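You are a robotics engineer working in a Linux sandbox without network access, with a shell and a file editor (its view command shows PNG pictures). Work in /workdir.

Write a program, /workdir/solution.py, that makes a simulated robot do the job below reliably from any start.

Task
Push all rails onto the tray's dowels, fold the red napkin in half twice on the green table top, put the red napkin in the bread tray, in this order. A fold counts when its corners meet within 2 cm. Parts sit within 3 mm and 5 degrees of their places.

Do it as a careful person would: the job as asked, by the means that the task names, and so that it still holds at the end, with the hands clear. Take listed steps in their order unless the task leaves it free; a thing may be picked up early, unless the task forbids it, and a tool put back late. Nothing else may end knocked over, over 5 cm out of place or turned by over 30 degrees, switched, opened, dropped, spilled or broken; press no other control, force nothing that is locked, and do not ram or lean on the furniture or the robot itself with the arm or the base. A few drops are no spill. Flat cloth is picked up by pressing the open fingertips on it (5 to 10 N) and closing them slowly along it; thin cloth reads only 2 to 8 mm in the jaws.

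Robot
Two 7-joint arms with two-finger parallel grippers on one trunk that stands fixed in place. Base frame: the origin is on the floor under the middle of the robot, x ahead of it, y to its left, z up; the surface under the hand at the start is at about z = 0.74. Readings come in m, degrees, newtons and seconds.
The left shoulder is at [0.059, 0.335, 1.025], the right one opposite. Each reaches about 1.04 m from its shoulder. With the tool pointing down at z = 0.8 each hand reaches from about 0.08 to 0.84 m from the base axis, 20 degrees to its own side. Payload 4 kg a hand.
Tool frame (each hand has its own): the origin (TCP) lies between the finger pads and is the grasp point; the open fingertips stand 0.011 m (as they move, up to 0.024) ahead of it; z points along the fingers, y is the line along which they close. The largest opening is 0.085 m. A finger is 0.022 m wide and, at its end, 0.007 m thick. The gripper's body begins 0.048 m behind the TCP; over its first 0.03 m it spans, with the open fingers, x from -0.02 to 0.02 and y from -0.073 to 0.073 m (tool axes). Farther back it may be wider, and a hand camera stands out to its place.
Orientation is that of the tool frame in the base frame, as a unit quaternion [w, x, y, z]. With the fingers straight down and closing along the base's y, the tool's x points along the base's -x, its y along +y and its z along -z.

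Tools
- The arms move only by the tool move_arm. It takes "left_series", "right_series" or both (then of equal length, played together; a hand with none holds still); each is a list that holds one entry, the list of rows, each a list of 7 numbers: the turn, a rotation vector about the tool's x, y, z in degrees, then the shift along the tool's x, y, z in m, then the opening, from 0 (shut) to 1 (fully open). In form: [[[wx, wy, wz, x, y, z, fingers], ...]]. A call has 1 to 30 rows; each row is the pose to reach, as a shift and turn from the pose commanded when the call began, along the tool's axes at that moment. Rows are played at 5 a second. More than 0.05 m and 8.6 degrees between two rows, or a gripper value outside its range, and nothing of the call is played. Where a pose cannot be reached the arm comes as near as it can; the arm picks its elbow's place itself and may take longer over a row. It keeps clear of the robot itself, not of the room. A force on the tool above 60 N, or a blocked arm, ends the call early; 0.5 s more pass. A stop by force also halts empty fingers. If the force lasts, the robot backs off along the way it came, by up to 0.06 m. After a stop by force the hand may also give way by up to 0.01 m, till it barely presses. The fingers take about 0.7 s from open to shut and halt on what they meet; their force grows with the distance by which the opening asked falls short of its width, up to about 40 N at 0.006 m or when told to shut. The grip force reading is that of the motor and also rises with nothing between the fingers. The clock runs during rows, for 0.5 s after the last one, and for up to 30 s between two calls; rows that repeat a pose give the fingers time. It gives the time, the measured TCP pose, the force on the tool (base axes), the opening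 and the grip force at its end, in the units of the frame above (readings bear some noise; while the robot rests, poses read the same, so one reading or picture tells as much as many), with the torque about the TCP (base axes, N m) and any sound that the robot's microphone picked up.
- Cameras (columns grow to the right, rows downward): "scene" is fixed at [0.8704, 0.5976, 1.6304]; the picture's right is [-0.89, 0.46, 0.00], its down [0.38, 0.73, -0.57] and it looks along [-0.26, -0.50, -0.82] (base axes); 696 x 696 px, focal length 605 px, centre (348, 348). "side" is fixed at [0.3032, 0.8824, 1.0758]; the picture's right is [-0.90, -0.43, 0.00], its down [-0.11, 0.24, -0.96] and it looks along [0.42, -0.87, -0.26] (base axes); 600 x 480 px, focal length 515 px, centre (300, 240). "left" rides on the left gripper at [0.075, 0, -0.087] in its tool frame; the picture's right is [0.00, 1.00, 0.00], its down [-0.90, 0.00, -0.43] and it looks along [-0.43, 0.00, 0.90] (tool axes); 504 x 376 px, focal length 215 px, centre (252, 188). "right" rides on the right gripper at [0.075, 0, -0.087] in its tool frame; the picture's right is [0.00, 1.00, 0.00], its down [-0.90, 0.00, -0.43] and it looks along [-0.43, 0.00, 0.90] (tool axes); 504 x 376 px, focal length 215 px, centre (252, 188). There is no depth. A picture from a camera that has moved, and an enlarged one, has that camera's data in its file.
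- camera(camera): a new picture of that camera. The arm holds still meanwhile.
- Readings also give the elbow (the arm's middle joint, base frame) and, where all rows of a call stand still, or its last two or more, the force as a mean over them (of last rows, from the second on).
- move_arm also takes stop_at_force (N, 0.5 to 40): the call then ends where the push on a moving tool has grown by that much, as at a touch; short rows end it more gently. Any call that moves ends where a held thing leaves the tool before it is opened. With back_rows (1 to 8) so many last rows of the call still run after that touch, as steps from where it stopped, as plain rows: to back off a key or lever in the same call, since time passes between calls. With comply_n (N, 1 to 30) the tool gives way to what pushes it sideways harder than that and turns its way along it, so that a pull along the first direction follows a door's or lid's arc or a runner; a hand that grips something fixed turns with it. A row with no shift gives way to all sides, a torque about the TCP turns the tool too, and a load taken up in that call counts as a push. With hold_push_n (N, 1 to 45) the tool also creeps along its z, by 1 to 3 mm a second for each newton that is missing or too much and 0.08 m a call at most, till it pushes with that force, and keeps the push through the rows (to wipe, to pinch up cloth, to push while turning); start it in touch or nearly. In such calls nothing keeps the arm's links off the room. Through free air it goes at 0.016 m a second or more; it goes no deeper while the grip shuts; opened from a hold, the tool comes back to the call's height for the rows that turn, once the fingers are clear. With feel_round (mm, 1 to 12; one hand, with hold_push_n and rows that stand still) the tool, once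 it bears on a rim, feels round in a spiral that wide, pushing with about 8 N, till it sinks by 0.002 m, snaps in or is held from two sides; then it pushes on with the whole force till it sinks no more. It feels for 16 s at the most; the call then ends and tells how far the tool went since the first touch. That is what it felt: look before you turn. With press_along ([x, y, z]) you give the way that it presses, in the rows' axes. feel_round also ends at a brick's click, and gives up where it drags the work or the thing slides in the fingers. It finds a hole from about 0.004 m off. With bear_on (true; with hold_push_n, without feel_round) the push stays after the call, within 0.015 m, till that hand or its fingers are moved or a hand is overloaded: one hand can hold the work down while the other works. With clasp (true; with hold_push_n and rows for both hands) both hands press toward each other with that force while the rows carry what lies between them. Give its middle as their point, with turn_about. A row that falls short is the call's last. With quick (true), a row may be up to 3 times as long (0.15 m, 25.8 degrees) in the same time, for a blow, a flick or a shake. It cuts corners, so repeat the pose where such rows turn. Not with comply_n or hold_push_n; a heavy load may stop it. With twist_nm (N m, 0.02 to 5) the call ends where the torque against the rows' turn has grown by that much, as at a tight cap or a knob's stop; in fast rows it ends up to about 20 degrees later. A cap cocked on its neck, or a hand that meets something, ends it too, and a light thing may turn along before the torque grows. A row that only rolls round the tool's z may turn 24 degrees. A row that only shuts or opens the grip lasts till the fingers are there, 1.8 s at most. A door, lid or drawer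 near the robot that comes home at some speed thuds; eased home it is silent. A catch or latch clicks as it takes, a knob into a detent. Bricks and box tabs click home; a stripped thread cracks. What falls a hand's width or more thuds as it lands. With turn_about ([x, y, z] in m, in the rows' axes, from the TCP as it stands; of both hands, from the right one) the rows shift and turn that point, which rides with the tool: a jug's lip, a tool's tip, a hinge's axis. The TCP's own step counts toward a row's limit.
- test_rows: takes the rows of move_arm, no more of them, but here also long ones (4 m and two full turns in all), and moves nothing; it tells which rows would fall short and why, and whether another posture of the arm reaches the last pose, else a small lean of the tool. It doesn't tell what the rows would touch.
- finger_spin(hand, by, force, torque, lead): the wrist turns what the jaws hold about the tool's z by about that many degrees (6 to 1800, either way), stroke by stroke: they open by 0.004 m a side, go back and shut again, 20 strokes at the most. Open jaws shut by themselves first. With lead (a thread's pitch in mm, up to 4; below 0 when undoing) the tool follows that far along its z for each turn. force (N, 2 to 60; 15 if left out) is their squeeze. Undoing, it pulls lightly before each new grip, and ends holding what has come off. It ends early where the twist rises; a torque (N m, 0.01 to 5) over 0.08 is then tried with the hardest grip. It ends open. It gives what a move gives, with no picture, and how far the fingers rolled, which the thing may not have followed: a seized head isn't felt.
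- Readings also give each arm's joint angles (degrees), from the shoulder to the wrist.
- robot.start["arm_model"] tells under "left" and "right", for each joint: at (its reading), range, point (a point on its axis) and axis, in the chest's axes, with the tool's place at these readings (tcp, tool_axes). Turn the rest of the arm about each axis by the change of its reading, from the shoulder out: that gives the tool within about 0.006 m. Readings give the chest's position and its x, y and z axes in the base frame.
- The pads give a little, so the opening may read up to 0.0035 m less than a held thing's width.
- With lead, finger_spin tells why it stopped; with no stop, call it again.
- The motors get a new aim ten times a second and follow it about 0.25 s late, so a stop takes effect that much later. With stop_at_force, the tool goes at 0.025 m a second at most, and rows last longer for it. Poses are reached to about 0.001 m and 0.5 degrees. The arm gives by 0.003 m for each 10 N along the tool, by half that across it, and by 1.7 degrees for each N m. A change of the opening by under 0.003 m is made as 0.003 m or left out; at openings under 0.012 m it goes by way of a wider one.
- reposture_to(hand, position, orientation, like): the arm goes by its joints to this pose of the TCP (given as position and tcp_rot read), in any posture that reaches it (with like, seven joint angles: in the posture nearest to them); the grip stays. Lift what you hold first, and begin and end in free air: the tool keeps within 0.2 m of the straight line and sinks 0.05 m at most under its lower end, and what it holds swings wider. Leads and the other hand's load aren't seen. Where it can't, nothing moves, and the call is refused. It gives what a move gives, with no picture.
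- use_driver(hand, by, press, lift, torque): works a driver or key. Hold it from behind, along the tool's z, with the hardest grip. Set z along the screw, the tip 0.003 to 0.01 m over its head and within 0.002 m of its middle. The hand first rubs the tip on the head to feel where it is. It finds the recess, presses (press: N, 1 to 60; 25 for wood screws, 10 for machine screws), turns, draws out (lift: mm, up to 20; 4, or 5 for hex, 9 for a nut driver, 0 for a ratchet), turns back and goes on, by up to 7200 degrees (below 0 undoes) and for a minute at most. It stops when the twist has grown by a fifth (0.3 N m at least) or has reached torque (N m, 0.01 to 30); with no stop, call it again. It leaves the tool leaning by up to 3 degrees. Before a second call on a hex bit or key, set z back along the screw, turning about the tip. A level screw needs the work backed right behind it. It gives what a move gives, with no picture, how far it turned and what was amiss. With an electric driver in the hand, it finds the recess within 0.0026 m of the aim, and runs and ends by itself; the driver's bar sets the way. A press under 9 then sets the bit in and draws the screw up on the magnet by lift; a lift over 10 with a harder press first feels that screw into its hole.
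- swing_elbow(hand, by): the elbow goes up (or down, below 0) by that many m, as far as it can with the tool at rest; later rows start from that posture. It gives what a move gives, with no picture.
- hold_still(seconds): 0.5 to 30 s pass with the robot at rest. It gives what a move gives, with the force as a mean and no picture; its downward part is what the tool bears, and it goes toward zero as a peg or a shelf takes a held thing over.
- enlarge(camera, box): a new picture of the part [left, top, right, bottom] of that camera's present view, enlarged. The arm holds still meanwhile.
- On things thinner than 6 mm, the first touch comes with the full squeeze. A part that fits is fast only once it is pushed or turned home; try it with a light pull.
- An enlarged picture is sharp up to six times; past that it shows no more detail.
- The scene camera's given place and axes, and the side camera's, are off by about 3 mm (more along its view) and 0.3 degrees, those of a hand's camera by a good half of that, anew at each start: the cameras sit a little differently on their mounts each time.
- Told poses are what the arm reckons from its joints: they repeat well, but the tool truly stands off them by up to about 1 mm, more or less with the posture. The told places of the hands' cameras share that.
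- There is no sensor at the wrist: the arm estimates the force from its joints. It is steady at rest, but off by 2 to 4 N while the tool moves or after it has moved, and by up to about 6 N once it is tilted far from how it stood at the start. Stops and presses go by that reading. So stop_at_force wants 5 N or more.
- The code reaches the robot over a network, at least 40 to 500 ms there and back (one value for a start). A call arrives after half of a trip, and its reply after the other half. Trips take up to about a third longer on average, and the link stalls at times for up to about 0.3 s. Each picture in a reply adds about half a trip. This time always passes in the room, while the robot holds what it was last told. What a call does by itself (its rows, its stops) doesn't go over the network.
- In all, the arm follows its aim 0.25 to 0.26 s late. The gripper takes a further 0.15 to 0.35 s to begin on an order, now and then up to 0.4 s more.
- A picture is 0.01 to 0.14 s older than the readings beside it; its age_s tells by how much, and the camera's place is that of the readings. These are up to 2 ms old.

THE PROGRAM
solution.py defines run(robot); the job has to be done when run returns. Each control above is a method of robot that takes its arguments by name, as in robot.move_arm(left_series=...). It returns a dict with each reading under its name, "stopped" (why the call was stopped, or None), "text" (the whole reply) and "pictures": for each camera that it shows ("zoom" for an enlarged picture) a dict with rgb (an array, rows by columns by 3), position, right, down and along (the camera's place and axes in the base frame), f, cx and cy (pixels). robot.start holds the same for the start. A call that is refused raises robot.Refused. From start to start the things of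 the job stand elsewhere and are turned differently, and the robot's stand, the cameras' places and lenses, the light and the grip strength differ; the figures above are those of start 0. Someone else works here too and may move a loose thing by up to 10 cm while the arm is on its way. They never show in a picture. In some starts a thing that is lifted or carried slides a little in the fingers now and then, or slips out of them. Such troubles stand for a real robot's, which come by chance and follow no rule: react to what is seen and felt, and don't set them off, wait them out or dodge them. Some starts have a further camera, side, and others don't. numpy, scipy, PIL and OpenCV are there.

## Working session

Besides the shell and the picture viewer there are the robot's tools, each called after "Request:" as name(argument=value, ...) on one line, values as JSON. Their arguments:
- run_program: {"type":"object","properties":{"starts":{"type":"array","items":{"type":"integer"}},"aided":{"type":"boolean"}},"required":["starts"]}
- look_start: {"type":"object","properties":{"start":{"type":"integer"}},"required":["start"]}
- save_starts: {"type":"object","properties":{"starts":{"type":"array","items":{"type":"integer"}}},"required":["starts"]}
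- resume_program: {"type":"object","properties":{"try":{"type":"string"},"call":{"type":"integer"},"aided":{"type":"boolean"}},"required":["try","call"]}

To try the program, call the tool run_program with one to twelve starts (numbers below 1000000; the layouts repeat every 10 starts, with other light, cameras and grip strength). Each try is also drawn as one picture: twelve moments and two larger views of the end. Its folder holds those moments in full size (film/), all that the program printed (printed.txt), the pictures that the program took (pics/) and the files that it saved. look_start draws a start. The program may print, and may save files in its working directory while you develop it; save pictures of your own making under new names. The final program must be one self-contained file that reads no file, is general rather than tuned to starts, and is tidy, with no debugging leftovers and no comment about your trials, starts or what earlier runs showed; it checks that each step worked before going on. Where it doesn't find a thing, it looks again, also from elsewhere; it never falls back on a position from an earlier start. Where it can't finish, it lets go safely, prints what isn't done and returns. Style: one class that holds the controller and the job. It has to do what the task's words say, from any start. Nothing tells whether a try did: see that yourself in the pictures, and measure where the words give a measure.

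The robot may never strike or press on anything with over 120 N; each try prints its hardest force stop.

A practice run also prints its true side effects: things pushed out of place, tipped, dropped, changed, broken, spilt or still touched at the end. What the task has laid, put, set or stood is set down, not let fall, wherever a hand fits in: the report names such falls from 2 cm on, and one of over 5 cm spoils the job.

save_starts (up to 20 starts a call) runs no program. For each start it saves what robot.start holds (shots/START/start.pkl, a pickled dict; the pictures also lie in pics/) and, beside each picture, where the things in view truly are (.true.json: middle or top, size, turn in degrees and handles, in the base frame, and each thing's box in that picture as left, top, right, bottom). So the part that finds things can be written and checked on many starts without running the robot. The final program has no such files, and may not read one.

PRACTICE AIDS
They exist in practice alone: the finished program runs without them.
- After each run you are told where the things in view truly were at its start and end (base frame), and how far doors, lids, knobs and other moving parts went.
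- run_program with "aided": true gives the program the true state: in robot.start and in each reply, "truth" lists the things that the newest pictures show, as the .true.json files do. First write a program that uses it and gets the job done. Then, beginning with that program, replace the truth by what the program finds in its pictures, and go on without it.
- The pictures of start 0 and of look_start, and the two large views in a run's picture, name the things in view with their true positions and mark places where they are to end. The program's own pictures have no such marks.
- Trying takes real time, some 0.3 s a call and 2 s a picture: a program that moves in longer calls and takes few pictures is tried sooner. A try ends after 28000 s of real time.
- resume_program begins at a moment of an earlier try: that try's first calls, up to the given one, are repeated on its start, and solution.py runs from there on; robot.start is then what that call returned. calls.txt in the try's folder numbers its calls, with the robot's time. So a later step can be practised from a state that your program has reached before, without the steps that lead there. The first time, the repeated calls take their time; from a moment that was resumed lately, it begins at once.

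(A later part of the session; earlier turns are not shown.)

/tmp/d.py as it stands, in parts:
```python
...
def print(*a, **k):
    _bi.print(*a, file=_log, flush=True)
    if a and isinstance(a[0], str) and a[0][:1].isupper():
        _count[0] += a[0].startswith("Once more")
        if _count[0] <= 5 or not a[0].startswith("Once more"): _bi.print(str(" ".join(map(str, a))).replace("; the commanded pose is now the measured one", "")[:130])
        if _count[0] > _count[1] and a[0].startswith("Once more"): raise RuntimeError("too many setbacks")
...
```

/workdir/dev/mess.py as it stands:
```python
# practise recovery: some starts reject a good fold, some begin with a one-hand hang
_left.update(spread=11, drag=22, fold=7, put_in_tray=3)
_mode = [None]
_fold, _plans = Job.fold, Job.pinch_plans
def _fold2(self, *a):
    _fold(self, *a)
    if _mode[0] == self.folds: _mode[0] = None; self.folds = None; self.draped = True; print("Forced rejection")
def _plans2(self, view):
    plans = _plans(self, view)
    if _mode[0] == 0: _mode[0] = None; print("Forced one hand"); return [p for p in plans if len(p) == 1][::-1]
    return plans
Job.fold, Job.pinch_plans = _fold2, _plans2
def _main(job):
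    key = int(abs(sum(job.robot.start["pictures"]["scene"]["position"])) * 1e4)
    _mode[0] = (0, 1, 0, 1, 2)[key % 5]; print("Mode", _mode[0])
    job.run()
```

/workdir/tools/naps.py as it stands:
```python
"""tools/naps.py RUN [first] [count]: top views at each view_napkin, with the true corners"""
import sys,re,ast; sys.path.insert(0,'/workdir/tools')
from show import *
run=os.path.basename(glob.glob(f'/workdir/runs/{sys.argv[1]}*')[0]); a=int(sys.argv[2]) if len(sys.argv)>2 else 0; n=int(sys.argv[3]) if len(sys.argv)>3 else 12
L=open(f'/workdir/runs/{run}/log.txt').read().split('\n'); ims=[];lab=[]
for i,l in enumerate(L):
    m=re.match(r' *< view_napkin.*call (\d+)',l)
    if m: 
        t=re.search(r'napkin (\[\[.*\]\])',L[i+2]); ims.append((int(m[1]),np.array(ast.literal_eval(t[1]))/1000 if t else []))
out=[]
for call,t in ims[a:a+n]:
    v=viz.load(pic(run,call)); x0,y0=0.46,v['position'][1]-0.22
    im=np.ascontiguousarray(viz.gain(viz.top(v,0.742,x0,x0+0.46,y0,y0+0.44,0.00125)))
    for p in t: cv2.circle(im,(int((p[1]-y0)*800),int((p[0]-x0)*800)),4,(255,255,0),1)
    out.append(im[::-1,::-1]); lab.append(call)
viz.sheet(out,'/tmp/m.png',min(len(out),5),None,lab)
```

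Request:
run_program(starts=[141,154,142,144,145,159,140,148], aided=true)

```text
start 141: the program ran to its end; ended at 815 s after 424 calls; force stops 0; side effects: none; picture: runs/091_start141/film.png
truly, at the start (base frame, m): short tray rail middle [0.658, 0.085, 0.755], turned -162.0 degrees; short tray rail middle [0.747, 0.191, 0.755], turned 179.0 degrees; short tray rail middle [0.71, 0.241, 0.755], turned 0.0 degrees; long tray rail middle [0.72, 0.303, 0.755], turned -8.0 degrees; long tray rail middle [0.691, 0.423, 0.755], turned -13.0 degrees; red napkin middle [0.696, -0.08, 0.758], its own corners [[0.727, -0.055, 0.741], [0.767, -0.117, 0.759], [0.688, -0.214, 0.741], [0.616, 0.012, 0.741]], 32% lying open; green table top top [0.77, -0.08, 0.74], turned -90.0 degrees; bread tray inside top [0.675, -0.415, 0.752], turned -90.0 degrees; bread tray middle [0.71, -0.415, 0.758], turned -90.0 degrees
truly, at the end (base frame, m): short tray rail middle [0.869, -0.427, 0.767], turned 88.0 degrees; short tray rail middle [0.798, -0.425, 0.767], turned 88.0 degrees; short tray rail middle [0.557, -0.416, 0.767], turned -92.0 degrees; long tray rail middle [0.709, -0.548, 0.767], turned -2.0 degrees; long tray rail middle [0.717, -0.296, 0.767], turned -2.0 degrees; red napkin middle [0.734, -0.062, 0.748], its own corners [[0.8, -0.088, 0.741], [0.921, -0.122, 0.769], [0.636, -0.105, 0.741], [0.59, 0.015, 0.783]], 33% lying open; green table top top [0.77, -0.08, 0.74], turned -90.0 degrees; bread tray inside top [0.677, -0.42, 0.752], turned -92.0 degrees
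Mode 0
Once more: stopped in row 4 (right hand): the held thing left the tool
Forced one hand
Crash e RuntimeError("dev limit on " + name)
                        ^^^^^^^^^^^^^^^^^^^^^^^^^^^^^^^^^^^^^^^^^^
RuntimeError: dev 
END call 424 t 814.5

start 154: the program ran to its end; ended at 651 s after 359 calls; force stops 0; side effects: none; picture: runs/091_start154/film.png
truly, at the start (base frame, m): short tray rail middle [0.707, -0.051, 0.755], turned -1.0 degrees; short tray rail middle [0.811, 0.026, 0.755], turned 6.0 degrees; short tray rail middle [0.693, 0.123, 0.755], turned -167.0 degrees; long tray rail middle [0.71, 0.189, 0.755], turned 0.0 degrees; long tray rail middle [0.777, 0.321, 0.755], turned 2.0 degrees; red napkin middle [0.634, -0.218, 0.755], its own corners [[0.674, -0.182, 0.741], [0.724, -0.252, 0.76], [0.641, -0.31, 0.741], [0.537, -0.122, 0.742]], 36% lying open; green table top top [0.77, -0.18, 0.74], turned -90.0 degrees; bread tray inside top [0.675, -0.515, 0.752], turned -90.0 degrees; bread tray middle [0.71, -0.515, 0.758], turned -90.0 degrees
truly, at the end (base frame, m): short tray rail middle [0.869, -0.53, 0.767], turned -93.0 degrees; short tray rail middle [0.558, -0.514, 0.767], turned -93.0 degrees; short tray rail middle [0.798, -0.526, 0.767], turned 87.0 degrees; long tray rail middle [0.708, -0.648, 0.767], turned -3.0 degrees; long tray rail middle [0.72, -0.396, 0.767], turned -3.0 degrees; red napkin middle [0.682, -0.52, 0.755], its own corners [[0.757, -0.441, 0.762], [0.764, -0.447, 0.757], [0.767, -0.449, 0.753], [0.761, -0.448, 0.76]], 26% lying open; green table top top [0.77, -0.18, 0.74], turned -90.0 degrees; bread tray inside top [0.678, -0.52, 0.752], turned -93.0 degrees; bread tray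 middle [0.714, -0.522, 0.758], turned -93.0 degrees
Mode 0
Once more: the jaws did not close on the rail
Forced one hand
The rails are on their dowels, and the folded napkin lies in the tray.
END call 359 t 651.4

start 142: the program ran to its end; ended at 891 s after 422 calls; force stops 0; side effects: none; picture: runs/091_start142/film.png
truly, at the start (base frame, m): short tray rail middle [0.731, 0.133, 0.755], turned 172.0 degrees; short tray rail middle [0.701, 0.193, 0.755], turned 5.0 degrees; short tray rail middle [0.691, 0.261, 0.755], turned 3.0 degrees; long tray rail middle [0.739, 0.313, 0.755], turned -2.0 degrees; long tray rail middle [0.78, 0.397, 0.755], turned 9.0 degrees; red napkin middle [0.689, -0.113, 0.753], its own corners [[0.724, -0.092, 0.74], [0.78, -0.139, 0.757], [0.687, -0.262, 0.741], [0.578, -0.015, 0.741]], 38% lying open; green table top top [0.77, -0.08, 0.74], turned -90.0 degrees; bread tray inside top [0.675, -0.415, 0.752], turned -90.0 degrees; bread tray middle [0.71, -0.415, 0.758], turned -90.0 degrees
truly, at the end (base frame, m): short tray rail middle [0.798, -0.425, 0.767], turned 87.0 degrees; short tray rail middle [0.87, -0.428, 0.767], turned -93.0 degrees; short tray rail middle [0.558, -0.414, 0.767], turned -92.0 degrees; long tray rail middle [0.708, -0.546, 0.767], turned -3.0 degrees; long tray rail middle [0.719, -0.294, 0.767], turned -3.0 degrees; red napkin middle [0.756, 0.009, 0.744], its own corners [[0.567, -0.115, 0.741], [0.673, 0.188, 0.741], [0.855, 0.156, 0.756], [0.841, -0.156, 0.747]], 76% lying open; green table top top [0.77, -0.08, 0.74], turned -90.0 degrees; bread tray inside top [0.678, -0.419, 0.752], turned -93.0 degrees
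Mode 1
Once more: stopped in row 7 (right hand): the held thing left the tool
Forced rejection
Once more: stopped in row 3 (left hand): the held thing left the tool
Crash e RuntimeError("dev limit on " + name)
                        ^^^^^^^^^^^^^^^^^^^^^^^^^^^^^^^^^^^^^^^^^^
RuntimeError: dev 
END call 422 t 890.4

start 144: the program ran to its end; ended at 1111 s after 539 calls; force stops 0; side effects: none; picture: runs/091_start144/film.png
truly, at the start (base frame, m): short tray rail middle [0.707, -0.051, 0.755], turned -1.0 degrees; short tray rail middle [0.811, 0.026, 0.755], turned 6.0 degrees; short tray rail middle [0.693, 0.123, 0.755], turned -167.0 degrees; long tray rail middle [0.71, 0.189, 0.755], turned 0.0 degrees; long tray rail middle [0.777, 0.321, 0.755], turned 2.0 degrees; red napkin middle [0.634, -0.218, 0.755], its own corners [[0.674, -0.182, 0.741], [0.724, -0.252, 0.76], [0.641, -0.31, 0.741], [0.537, -0.122, 0.742]], 36% lying open; green table top top [0.77, -0.18, 0.74], turned -90.0 degrees; bread tray inside top [0.675, -0.515, 0.752], turned -90.0 degrees; bread tray middle [0.71, -0.515, 0.758], turned -90.0 degrees
truly, at the end (base frame, m): short tray rail middle [0.868, -0.528, 0.767], turned -93.0 degrees; short tray rail middle [0.557, -0.515, 0.767], turned -93.0 degrees; short tray rail middle [0.797, -0.525, 0.767], turned 87.0 degrees; long tray rail middle [0.707, -0.647, 0.767], turned -3.0 degrees; long tray rail middle [0.717, -0.395, 0.767], turned -2.0 degrees; red napkin middle [0.68, -0.524, 0.757], its own corners [[0.757, -0.454, 0.767], [0.757, -0.457, 0.765], [0.758, -0.437, 0.759], [0.752, -0.443, 0.753]], 26% lying open; green table top top [0.77, -0.18, 0.74], turned -90.0 degrees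; bread tray inside top [0.677, -0.519, 0.752], turned -93.0 degrees; bread tray middle [0.712, -0.521, 0.758], turned -93.0 degrees
Mode 1
Forced rejection
Once more: stopped in row 9 (left hand): the held thing left the tool
The rails are on their dowels, and the folded napkin lies in the tray.
END call 539 t 1111.0

start 145: the program ran to its end; ended at 980 s after 487 calls; force stops 0; side effects: none; picture: runs/091_start145/film.png
truly, at the start (base frame, m): short tray rail middle [0.709, 0.079, 0.755], turned 175.0 degrees; short tray rail middle [0.717, 0.154, 0.755], turned 12.0 degrees; short tray rail middle [0.645, 0.233, 0.755], turned 3.0 degrees; long tray rail middle [0.736, 0.31, 0.755], turned -7.0 degrees; long tray rail middle [0.739, 0.38, 0.755], turned 176.0 degrees; red napkin middle [0.696, -0.08, 0.758], its own corners [[0.727, -0.055, 0.741], [0.767, -0.117, 0.759], [0.688, -0.214, 0.741], [0.616, 0.012, 0.741]], 32% lying open; green table top top [0.77, -0.08, 0.74], turned -90.0 degrees; bread tray inside top [0.675, -0.415, 0.752], turned -90.0 degrees; bread tray middle [0.71, -0.415, 0.758], turned -90.0 degrees
truly, at the end (base frame, m): short tray rail middle [0.868, -0.426, 0.767], turned 88.0 degrees; short tray rail middle [0.798, -0.424, 0.767], turned -92.0 degrees; short tray rail middle [0.557, -0.415, 0.767], turned -92.0 degrees; long tray rail middle [0.709, -0.547, 0.767], turned -2.0 degrees; long tray rail middle [0.717, -0.295, 0.767], turned 178.0 degrees; red napkin middle [0.672, -0.419, 0.755], its own corners [[0.748, -0.337, 0.76], [0.748, -0.338, 0.761], [0.749, -0.34, 0.753], [0.745, -0.338, 0.756]], 26% lying open; green table top top [0.77, -0.08, 0.74], turned -90.0 degrees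; bread tray inside top [0.677, -0.42, 0.752], turned -92.0 degrees; bread tray middle [0.712, -0.421, 0.758], turned -92.0 degrees
Mode 1
Once more: stopped in row 7 (right hand): the held thing left the tool
Once more: stopped in row 8 (right hand): the held thing left the tool
Forced rejection
The rails are on their dowels, and the folded napkin lies in the tray.
END call 487 t 979.8

start 159: the program ran to its end; ended at 922 s after 479 calls; force stops 0; side effects: none; picture: runs/091_start159/film.png
truly, at the start (base frame, m): short tray rail middle [0.71, 0.145, 0.755], turned 0.0 degrees; short tray rail middle [0.691, 0.04, 0.755], turned -176.0 degrees; short tray rail middle [0.672, 0.185, 0.755], turned -2.0 degrees; long tray rail middle [0.744, 0.265, 0.755], turned -6.0 degrees; long tray rail middle [0.692, 0.431, 0.755], turned -175.0 degrees; red napkin middle [0.696, -0.126, 0.754], its own corners [[0.732, -0.104, 0.741], [0.778, -0.134, 0.766], [0.67, -0.257, 0.741], [0.6, -0.018, 0.741]], 37% lying open; green table top top [0.77, -0.08, 0.74], turned -90.0 degrees; bread tray inside top [0.675, -0.415, 0.752], turned -90.0 degrees; bread tray middle [0.71, -0.415, 0.758], turned -90.0 degrees
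truly, at the end (base frame, m): short tray rail middle [0.556, -0.415, 0.767], turned -91.0 degrees; short tray rail middle [0.867, -0.421, 0.767], turned 89.0 degrees; short tray rail middle [0.796, -0.419, 0.767], turned -91.0 degrees; long tray rail middle [0.709, -0.543, 0.767], turned -1.0 degrees; long tray rail middle [0.714, -0.292, 0.767], turned 179.0 degrees; red napkin middle [0.672, -0.413, 0.755], its own corners [[0.751, -0.336, 0.754], [0.75, -0.334, 0.759], [0.75, -0.332, 0.762], [0.74, -0.335, 0.761]], 26% lying open; green table top top [0.77, -0.08, 0.74], turned -90.0 degrees; bread tray inside top [0.676, -0.417, 0.752], turned -91.0 degrees; bread tray middle [0.711, -0.418, 0.758], turned -91.0 degrees
Mode 1
Forced rejection
Once more: the pinch caught no cloth
Once more: the fingers felt nothing under them
Once more: stopped in row 3 (left hand): the held thing left the tool
The rails are on their dowels, and the folded napkin lies in the tray.
END call 479 t 921.6

start 140: the program ran to its end; ended at 980 s after 503 calls; force stops 0; side effects: none; picture: runs/091_start140/film.png
truly, at the start (base frame, m): short tray rail middle [0.644, 0.134, 0.755], turned 4.0 degrees; short tray rail middle [0.663, 0.295, 0.755], turned -179.0 degrees; short tray rail middle [0.706, 0.21, 0.755], turned 12.0 degrees; long tray rail middle [0.709, 0.053, 0.755], turned 8.0 degrees; long tray rail middle [0.765, 0.38, 0.755], turned 3.0 degrees; red napkin middle [0.696, -0.08, 0.758], its own corners [[0.727, -0.055, 0.741], [0.767, -0.117, 0.759], [0.688, -0.214, 0.741], [0.616, 0.012, 0.741]], 32% lying open; green table top top [0.77, -0.08, 0.74], turned -90.0 degrees; bread tray inside top [0.675, -0.415, 0.752], turned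 -90.0 degrees; bread tray middle [0.71, -0.415, 0.758], turned -90.0 degrees
truly, at the end (base frame, m): short tray rail middle [0.869, -0.425, 0.767], turned -92.0 degrees; short tray rail middle [0.557, -0.414, 0.767], turned 88.0 degrees; short tray rail middle [0.799, -0.423, 0.767], turned -92.0 degrees; long tray rail middle [0.708, -0.545, 0.767], turned -2.0 degrees; long tray rail middle [0.718, -0.293, 0.767], turned -2.0 degrees; red napkin middle [0.732, -0.061, 0.746], its own corners [[0.682, 0.026, 0.741], [0.562, -0.049, 0.741], [0.68, 0.009, 0.747], [0.907, -0.106, 0.759]], 47% lying open; green table top top [0.77, -0.08, 0.74], turned -90.0 degrees; bread tray inside top [0.678, -0.418, 0.752], turned -92.0 degrees
Mode 2
Forced rejection
Crash e RuntimeError("dev limit on " + name)
                        ^^^^^^^^^^^^^^^^^^^^^^^^^^^^^^^^^^^^^^^^^^
RuntimeError: dev 
END call 503 t 980.1

start 148: the program ran to its end; ended at 782 s after 418 calls; force stops 0; side effects: none; picture: runs/091_start148/film.png
truly, at the start (base frame, m): short tray rail middle [0.71, 0.095, 0.755], turned 0.0 degrees; short tray rail middle [0.72, 0.144, 0.755], turned -171.0 degrees; short tray rail middle [0.688, 0.043, 0.755], turned -9.0 degrees; long tray rail middle [0.752, 0.25, 0.755], turned -5.0 degrees; long tray rail middle [0.729, 0.364, 0.755], turned 176.0 degrees; red napkin middle [0.696, -0.13, 0.758], its own corners [[0.727, -0.105, 0.741], [0.767, -0.167, 0.759], [0.688, -0.264, 0.741], [0.616, -0.038, 0.741]], 32% lying open; green table top top [0.77, -0.13, 0.74], turned -90.0 degrees; bread tray inside top [0.675, -0.465, 0.752], turned -90.0 degrees
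truly, at the end (base frame, m): short tray rail middle [0.796, -0.477, 0.767], turned -93.0 degrees; short tray rail middle [0.556, -0.465, 0.767], turned 87.0 degrees; short tray rail middle [0.867, -0.48, 0.767], turned -93.0 degrees; long tray rail middle [0.706, -0.598, 0.767], turned -3.0 degrees; long tray rail middle [0.717, -0.346, 0.767], turned 177.0 degrees; red napkin middle [0.783, -0.07, 0.745], its own corners [[0.886, -0.108, 0.76], [0.695, -0.135, 0.756], [0.594, 0.021, 0.741], [0.772, -0.01, 0.741]], 43% lying open; green table top top [0.77, -0.13, 0.74], turned -90.0 degrees; bread tray inside top [0.676, -0.47, 0.752], turned -93.0 degrees
Mode 2
Forced rejection
Once more: stopped in row 3 (right hand): the held thing left the tool
Crash e RuntimeError("dev limit on " + name)
                        ^^^^^^^^^^^^^^^^^^^^^^^^^^^^^^^^^^^^^^^^^^
RuntimeError: dev 
END call 418 t 781.9
```

```bash
cd /workdir
cp -r src /tmp/src_091; python3 tools/stats.py 091_start144 091_start145 091_start15 2>&1 | tail; python3 tools/naps.py 091_start144 0 30; python3 -c "
from PIL import Image; im=Image.open('/tmp/m.png'); print(im.size); im.resize((im.width*3//4,im.height*3//4)).save('/tmp/m.png')"
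```

```text
091_start144 g1.5/1.5 F1:[ 6 12] g1.5/1.5 F1:[11 15] g1.9/1.9 F2:20 g2.7 end:20 top-low [ 7.5 -5.5] [  2.  -15.5]
091_start145 g1.5/1.5 F1:[7 9] g1.5/1.5 F1:[3 8] g2.1/2.1 F2:11 g2.5 end:8 top-low [-1.   0.5] [1.  1.5]
091_start154 g1.6/1.6 F1:[ 9 10] g1.9/1.9 F2:13 g2.6 end:15 top-low [-0.5 -4.5] [-6.5  3.5]
091_start159 g2.0/1.6 F1:[7 8] g1.6/1.6 F1:[10 12] g2.0/2.0 F2:12 g2.8 end:13 top-low [ 0. -5.] [-5.5  1.5]
F2 [ 1.5 -3.6] [3.5 2.4] END [-2.2 -2.2] [3.8 7.7]
(1760, 2208)
```

View /tmp/m.png

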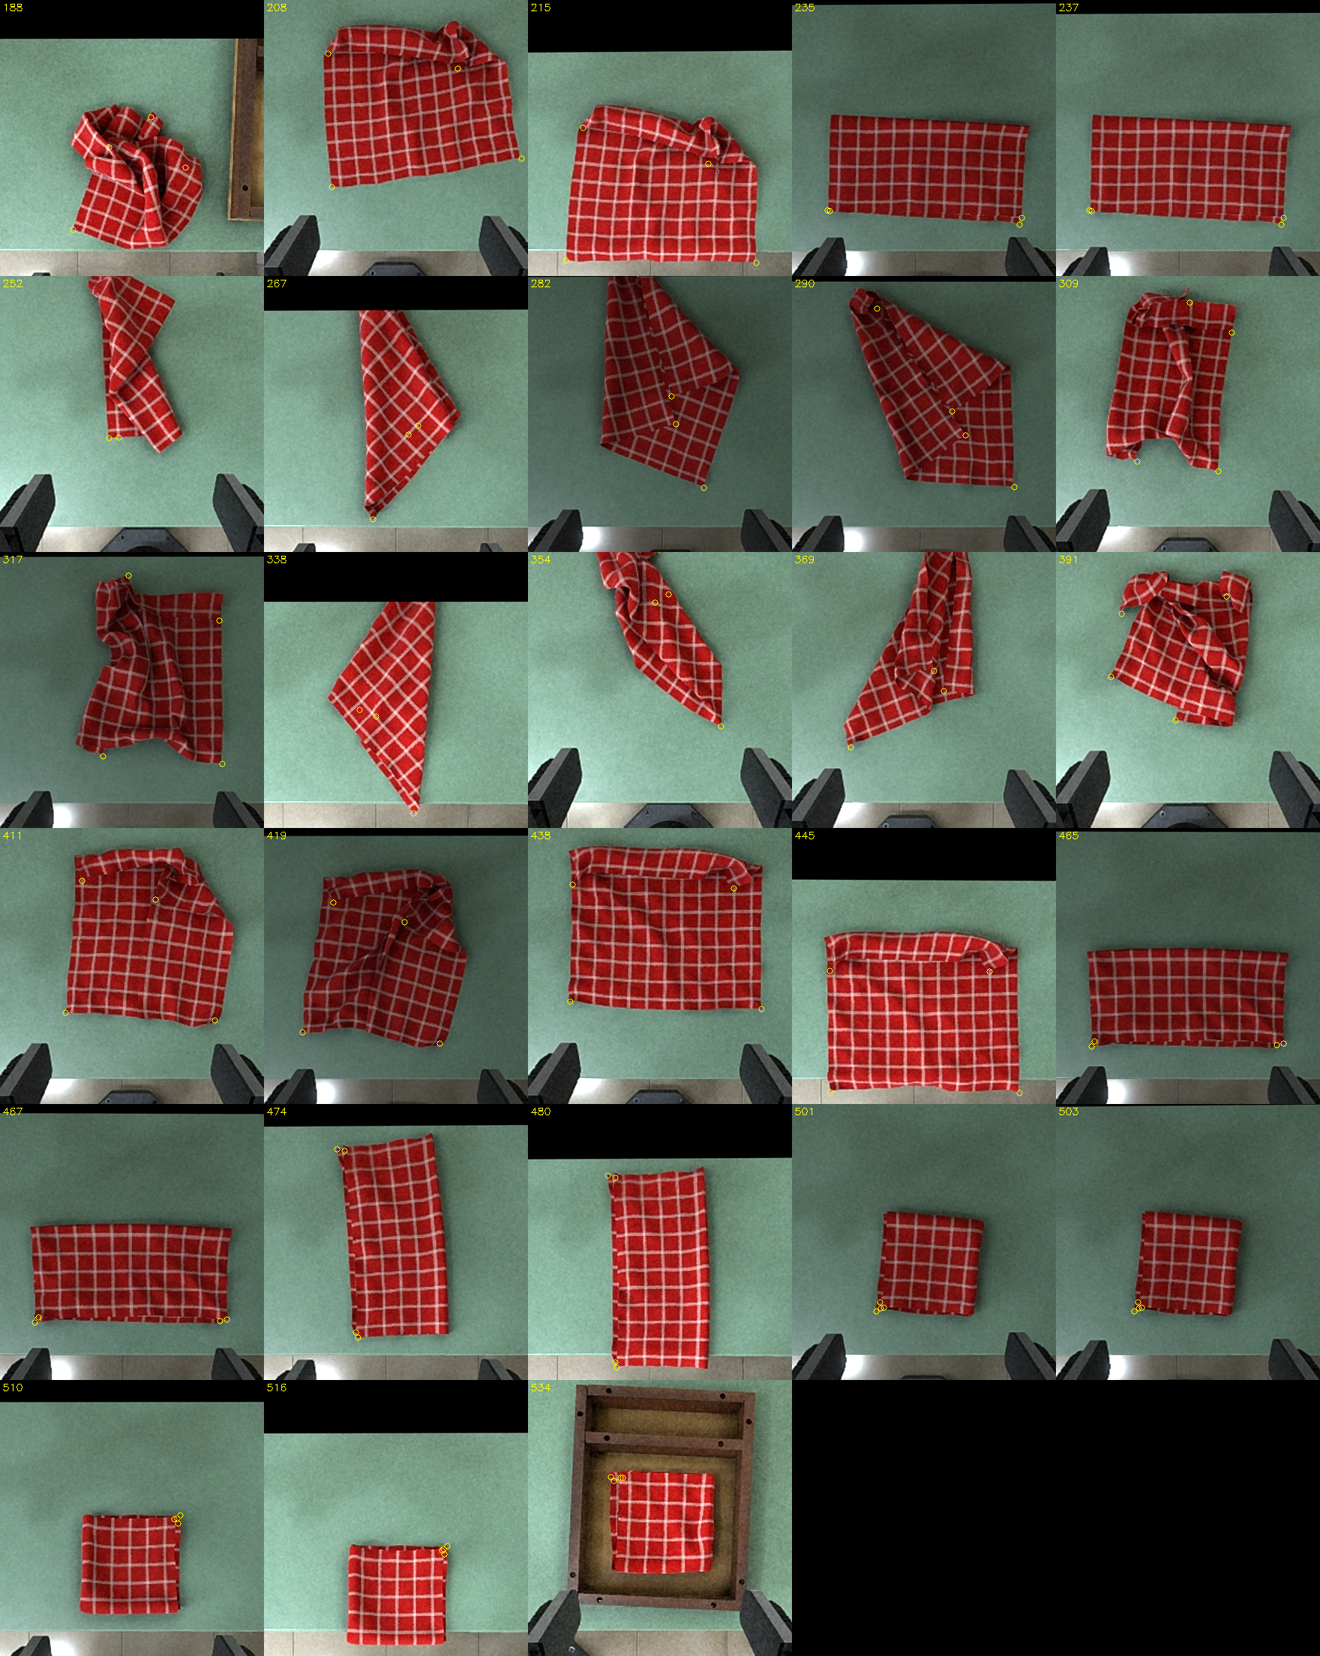

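```bash
cd /workdir; diff -r /tmp/src_084 src
```

```text
diff -r /tmp/src_084/a_head.py src/a_head.py
53d52
< SHEAR = np.array([-0.002, -0.005, 0.0])     # from the outline of a doubled hem to its corners' middle
62a62
> BUNCHED = 0.004         # jaws that read more hold more than a flat hem
201a202
>         self.stretches = 0      # how often in a row both hands have hung the napkin
diff -r /tmp/src_084/d_rails.py src/d_rails.py
32,34c32
<         wood = largest(morph(tray & self.table, cv2.MORPH_OPEN, 6))
<         if self.seated:
<             wood = (tray | rail) & self.table & morph(wood, cv2.MORPH_DILATE, 50)
---
>         wood = largest(morph((tray | rail if self.seated else tray) & self.table, cv2.MORPH_OPEN, 6))
diff -r /tmp/src_084/e_cloth.py src/e_cloth.py
146a147,164
>     def lies_smooth(self, view, hem):
>         """Whether the stripes run evenly along and across a hem, as they do not on a rucked layer."""
>         points = self.grid[morph(self.cover, cv2.MORPH_ERODE, 3)] + (self.table_z + 0.004) * UP
>         redness = sample(view["redness"], project(view, points[None]))[0]
>         stripes = np.maximum(np.median(redness) - redness, 0)
>         stripes -= stripes.mean()
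>         waves = np.array([[hem.R @ level(axis + skew) / (STRIPE_PITCH * scale)
>                            for skew in np.linspace(-6, 6, 9) for scale in np.linspace(0.94, 1.02, 5)]
>                           for axis in (0, 90)])
>         evenness = np.abs(np.exp(2j * np.pi * waves @ points.T) @ stripes).max(1)
>         return evenness.min() > 0.24 * np.abs(stripes).sum()
> 
>     def count_folds(self, view):
>         """Keep the count of folds while the napkin looks so; else it is 0 if open, or None."""
>         ends = None if self.folds is None else self.next_hem(self.folds)
>         if ends is None or self.folds and not self.lies_smooth(view, hem_between(*ends)):
>             self.folds = 0 if self.lies_open(view) else None
> 
198c216
<         """Press the open fingertips on each hand's corner, then close them slowly along the cloth."""
---
>         """Press the open fingertips on each hand's corner, close them slowly along it, and lift it."""
212a231
>         self.play({hand: [Way(self.aim[hand].p + 0.12 * UP)] for hand in plan}, step=0.04)
214,216c233,235
<     def hang(self):
<         """Hang the napkin from its pinched corners, and draw it taut between them."""
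<         half = min(0.1, np.linalg.norm(np.ptp([self.aim[hand].p for hand in self.hold], axis=0)) / 2)
---
>     def stretch(self):
>         """Hang the napkin from both hands, and draw it taut between them."""
>         half = min(0.1, np.linalg.norm(self.aim["left"].p - self.aim["right"].p) / 2)
219d237
<         self.play({hand: [Way(self.aim[hand].p + 0.12 * UP)] for hand in self.hold}, step=0.04)
221,228c239,245
<         if len(self.hold) == 2:
<             before = self.aim["left"].p - self.aim["right"].p
<             self.play({hand: [Way(self.aim[hand].p + (0.152 - half) * SIDE[hand] * self.bench.R[:, 1])]
<                        for hand in HANDS}, step=0.005, stop_at_force=6)
<             self.aim = {hand: self.pose(hand) for hand in HANDS}
<             gained = (self.aim["left"].p - self.aim["right"].p - before) @ self.bench.R[:, 1]
<             for hand, grip in self.hold.items():
<                 grip.p[1] += SIDE[hand] * (gained - 0.014) / 2
---
>         before = self.aim["left"].p - self.aim["right"].p
>         self.play({hand: [Way(self.aim[hand].p + (0.152 - half) * SIDE[hand] * self.bench.R[:, 1])]
>                    for hand in HANDS}, step=0.005, stop_at_force=6)
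>         self.aim = {hand: self.pose(hand) for hand in HANDS}
>         gained = (self.aim["left"].p - self.aim["right"].p - before) @ self.bench.R[:, 1]
>         for hand, grip in self.hold.items():
>             grip.p[1] += SIDE[hand] * (gained - 0.014) / 2
230c247
<     def draw_in(self):
---
>     def draw_in(self, frame):
232,234c249,251
<         self.carry(self.bench, [(0.0, 0.38, 0), (-0.11, 0.38, 0)], step=0.035, settle=2)
<         self.carry(self.bench, [(-0.11, 0.2, 10), (0.047, 0.19, 15), (0.147, 0.17, 20),
<                                 (0.28, 0.11, 30)], step=0.035)
---
>         self.carry(frame, [(0.0, 0.38, 0), (-0.11, 0.38, 0)], step=0.035, settle=2)
>         self.carry(frame, [(-0.11, 0.2, 10), (0.047, 0.19, 15), (0.147, 0.17, 20), (0.28, 0.11, 30)],
>                    step=0.035)
237,241c254,265
<         """Lay the hanging napkin out at full length and let go of it."""
<         x, lean = (0.32, 30) if len(self.hold) == 2 else (0.37, 40)
<         self.draw_in()
<         self.carry(self.bench, [(x, 0.02, lean)], step=0.03)
<         self.release(self.bench, [(x, 0.02, lean, 0.5), (x - 0.02, 0.1, lean)], rows=3)
---
>         """Lay the hanging napkin out at full length and let go of it.
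> 
>         From one hand it is laid aslant, so that a hem at its lowest corner runs across the table.
>         """
>         side = sum(SIDE[hand] for hand in self.hold)
>         frame = Pose(shifted(self.bench, 0, -0.06 * side).p, turn(UP, 22 * side) @ self.bench.R)
>         x, lean = (0.45, 45) if side else (0.32, 30)
>         if side:
>             self.hold = {hand: Pose(np.zeros(3), tool(0, 10, -90 * side)) for hand in self.hold}
>         self.draw_in(frame)
>         self.carry(frame, [(x, 0.02, lean)], step=0.03)
>         self.release(frame, [(x, 0.02, lean, 0.5), (x - 0.02, 0.1, lean)], rows=3)
245c269,272
<         """Corners for the hands to hang the napkin from, those most likely to open it first."""
---
>         """Corners for the hands to hang the napkin from, those most likely to open it first.
> 
>         Layers that stay together when both hands hang them, part when they hang from one.
>         """
249c276
<         corners, tips = self.own_corners(view), self.outline_tips(0.52)
---
>         corners, tips = self.own_corners(view), self.outline_tips(0.52)[:6]
252,253c279,283
<                  *(hem[1:] for hem in sorted(hems, key=lambda hem: -hem[0])),
<                  *sorted(combinations(tips[:6], 2), key=lambda pair: apart(pair) @ [1, -2, 0])]
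---
>                  *(hem[1:] for hem in sorted(hems, key=lambda hem: -hem[0]))]
>         if self.stretches > 3 or self.next_hem(1) or self.next_hem(2):
>             pairs = []
>         elif self.stretches:
>             pairs += sorted(combinations(tips, 2), key=lambda pair: apart(pair) @ [1, -2, 0])
257c287,288
<         plans += [{HANDS[int(corner.p[1] < 0)]: corner} for corner in corners + tips]
---
>         plans += [{HANDS[int(corner.p[1] < 0)]: corner}
>                   for corner in corners + sorted(tips, key=lambda tip: tip.p[0])]
266c297,299
<         self.hang()
---
>         if len(self.hold) == 2:
>             self.stretch()
>         self.stretches, self.draped = (self.stretches + 1 if len(self.hold) == 2 else 0), False
268d300
<         self.draped = False
379a412
>         bunched = max(map(self.gap, HANDS)) > BUNCHED
381c414,416
<         self.draw_in()
---
>         if bunched:
>             raise Setback("the hem is bunched in the jaws")
>         self.draw_in(self.bench)
387d421
<         lower = Pose(lower.p + lower.R @ SHEAR * self.folds, lower.R)
408,409c442,443
<     def lies_in_tray(self, view):
<         """Whether a view from above shows the napkin in its compartment, and still folded."""
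---
>     def lies_in_tray(self):
>         """Whether a view from above the tray shows the napkin in its compartment, and still folded."""
412,413c446,448
<         self.track_tray([view], 0.02)
<         points = self.grid[largest(self.mapped([view], "napkin", TRAY_TOP + 0.004) > 0)]
---
>         points = self.grid[largest(self.mapped([self.view_tray()], "napkin", TRAY_TOP + 0.004) > 0)]
>         if len(points) < 1000:
>             return False
421a457
>         self.view_tray()
427,429d462
<         view = self.look("scene")
<         if self.tray_misfit(view) > 0.002:
<             self.find_tray([view, self.look("left")])
492c525
<                 if self.folds == 2 and self.lies_in_tray(view):
---
>                 if self.folds == 2 and self.lies_in_tray():
496,497c529,530
<                 elif self.folds is None or self.next_hem(self.folds) is None:
<                     self.folds = 0 if self.lies_open(view) else None
---
>                 else:
>                     self.count_folds(view)
```

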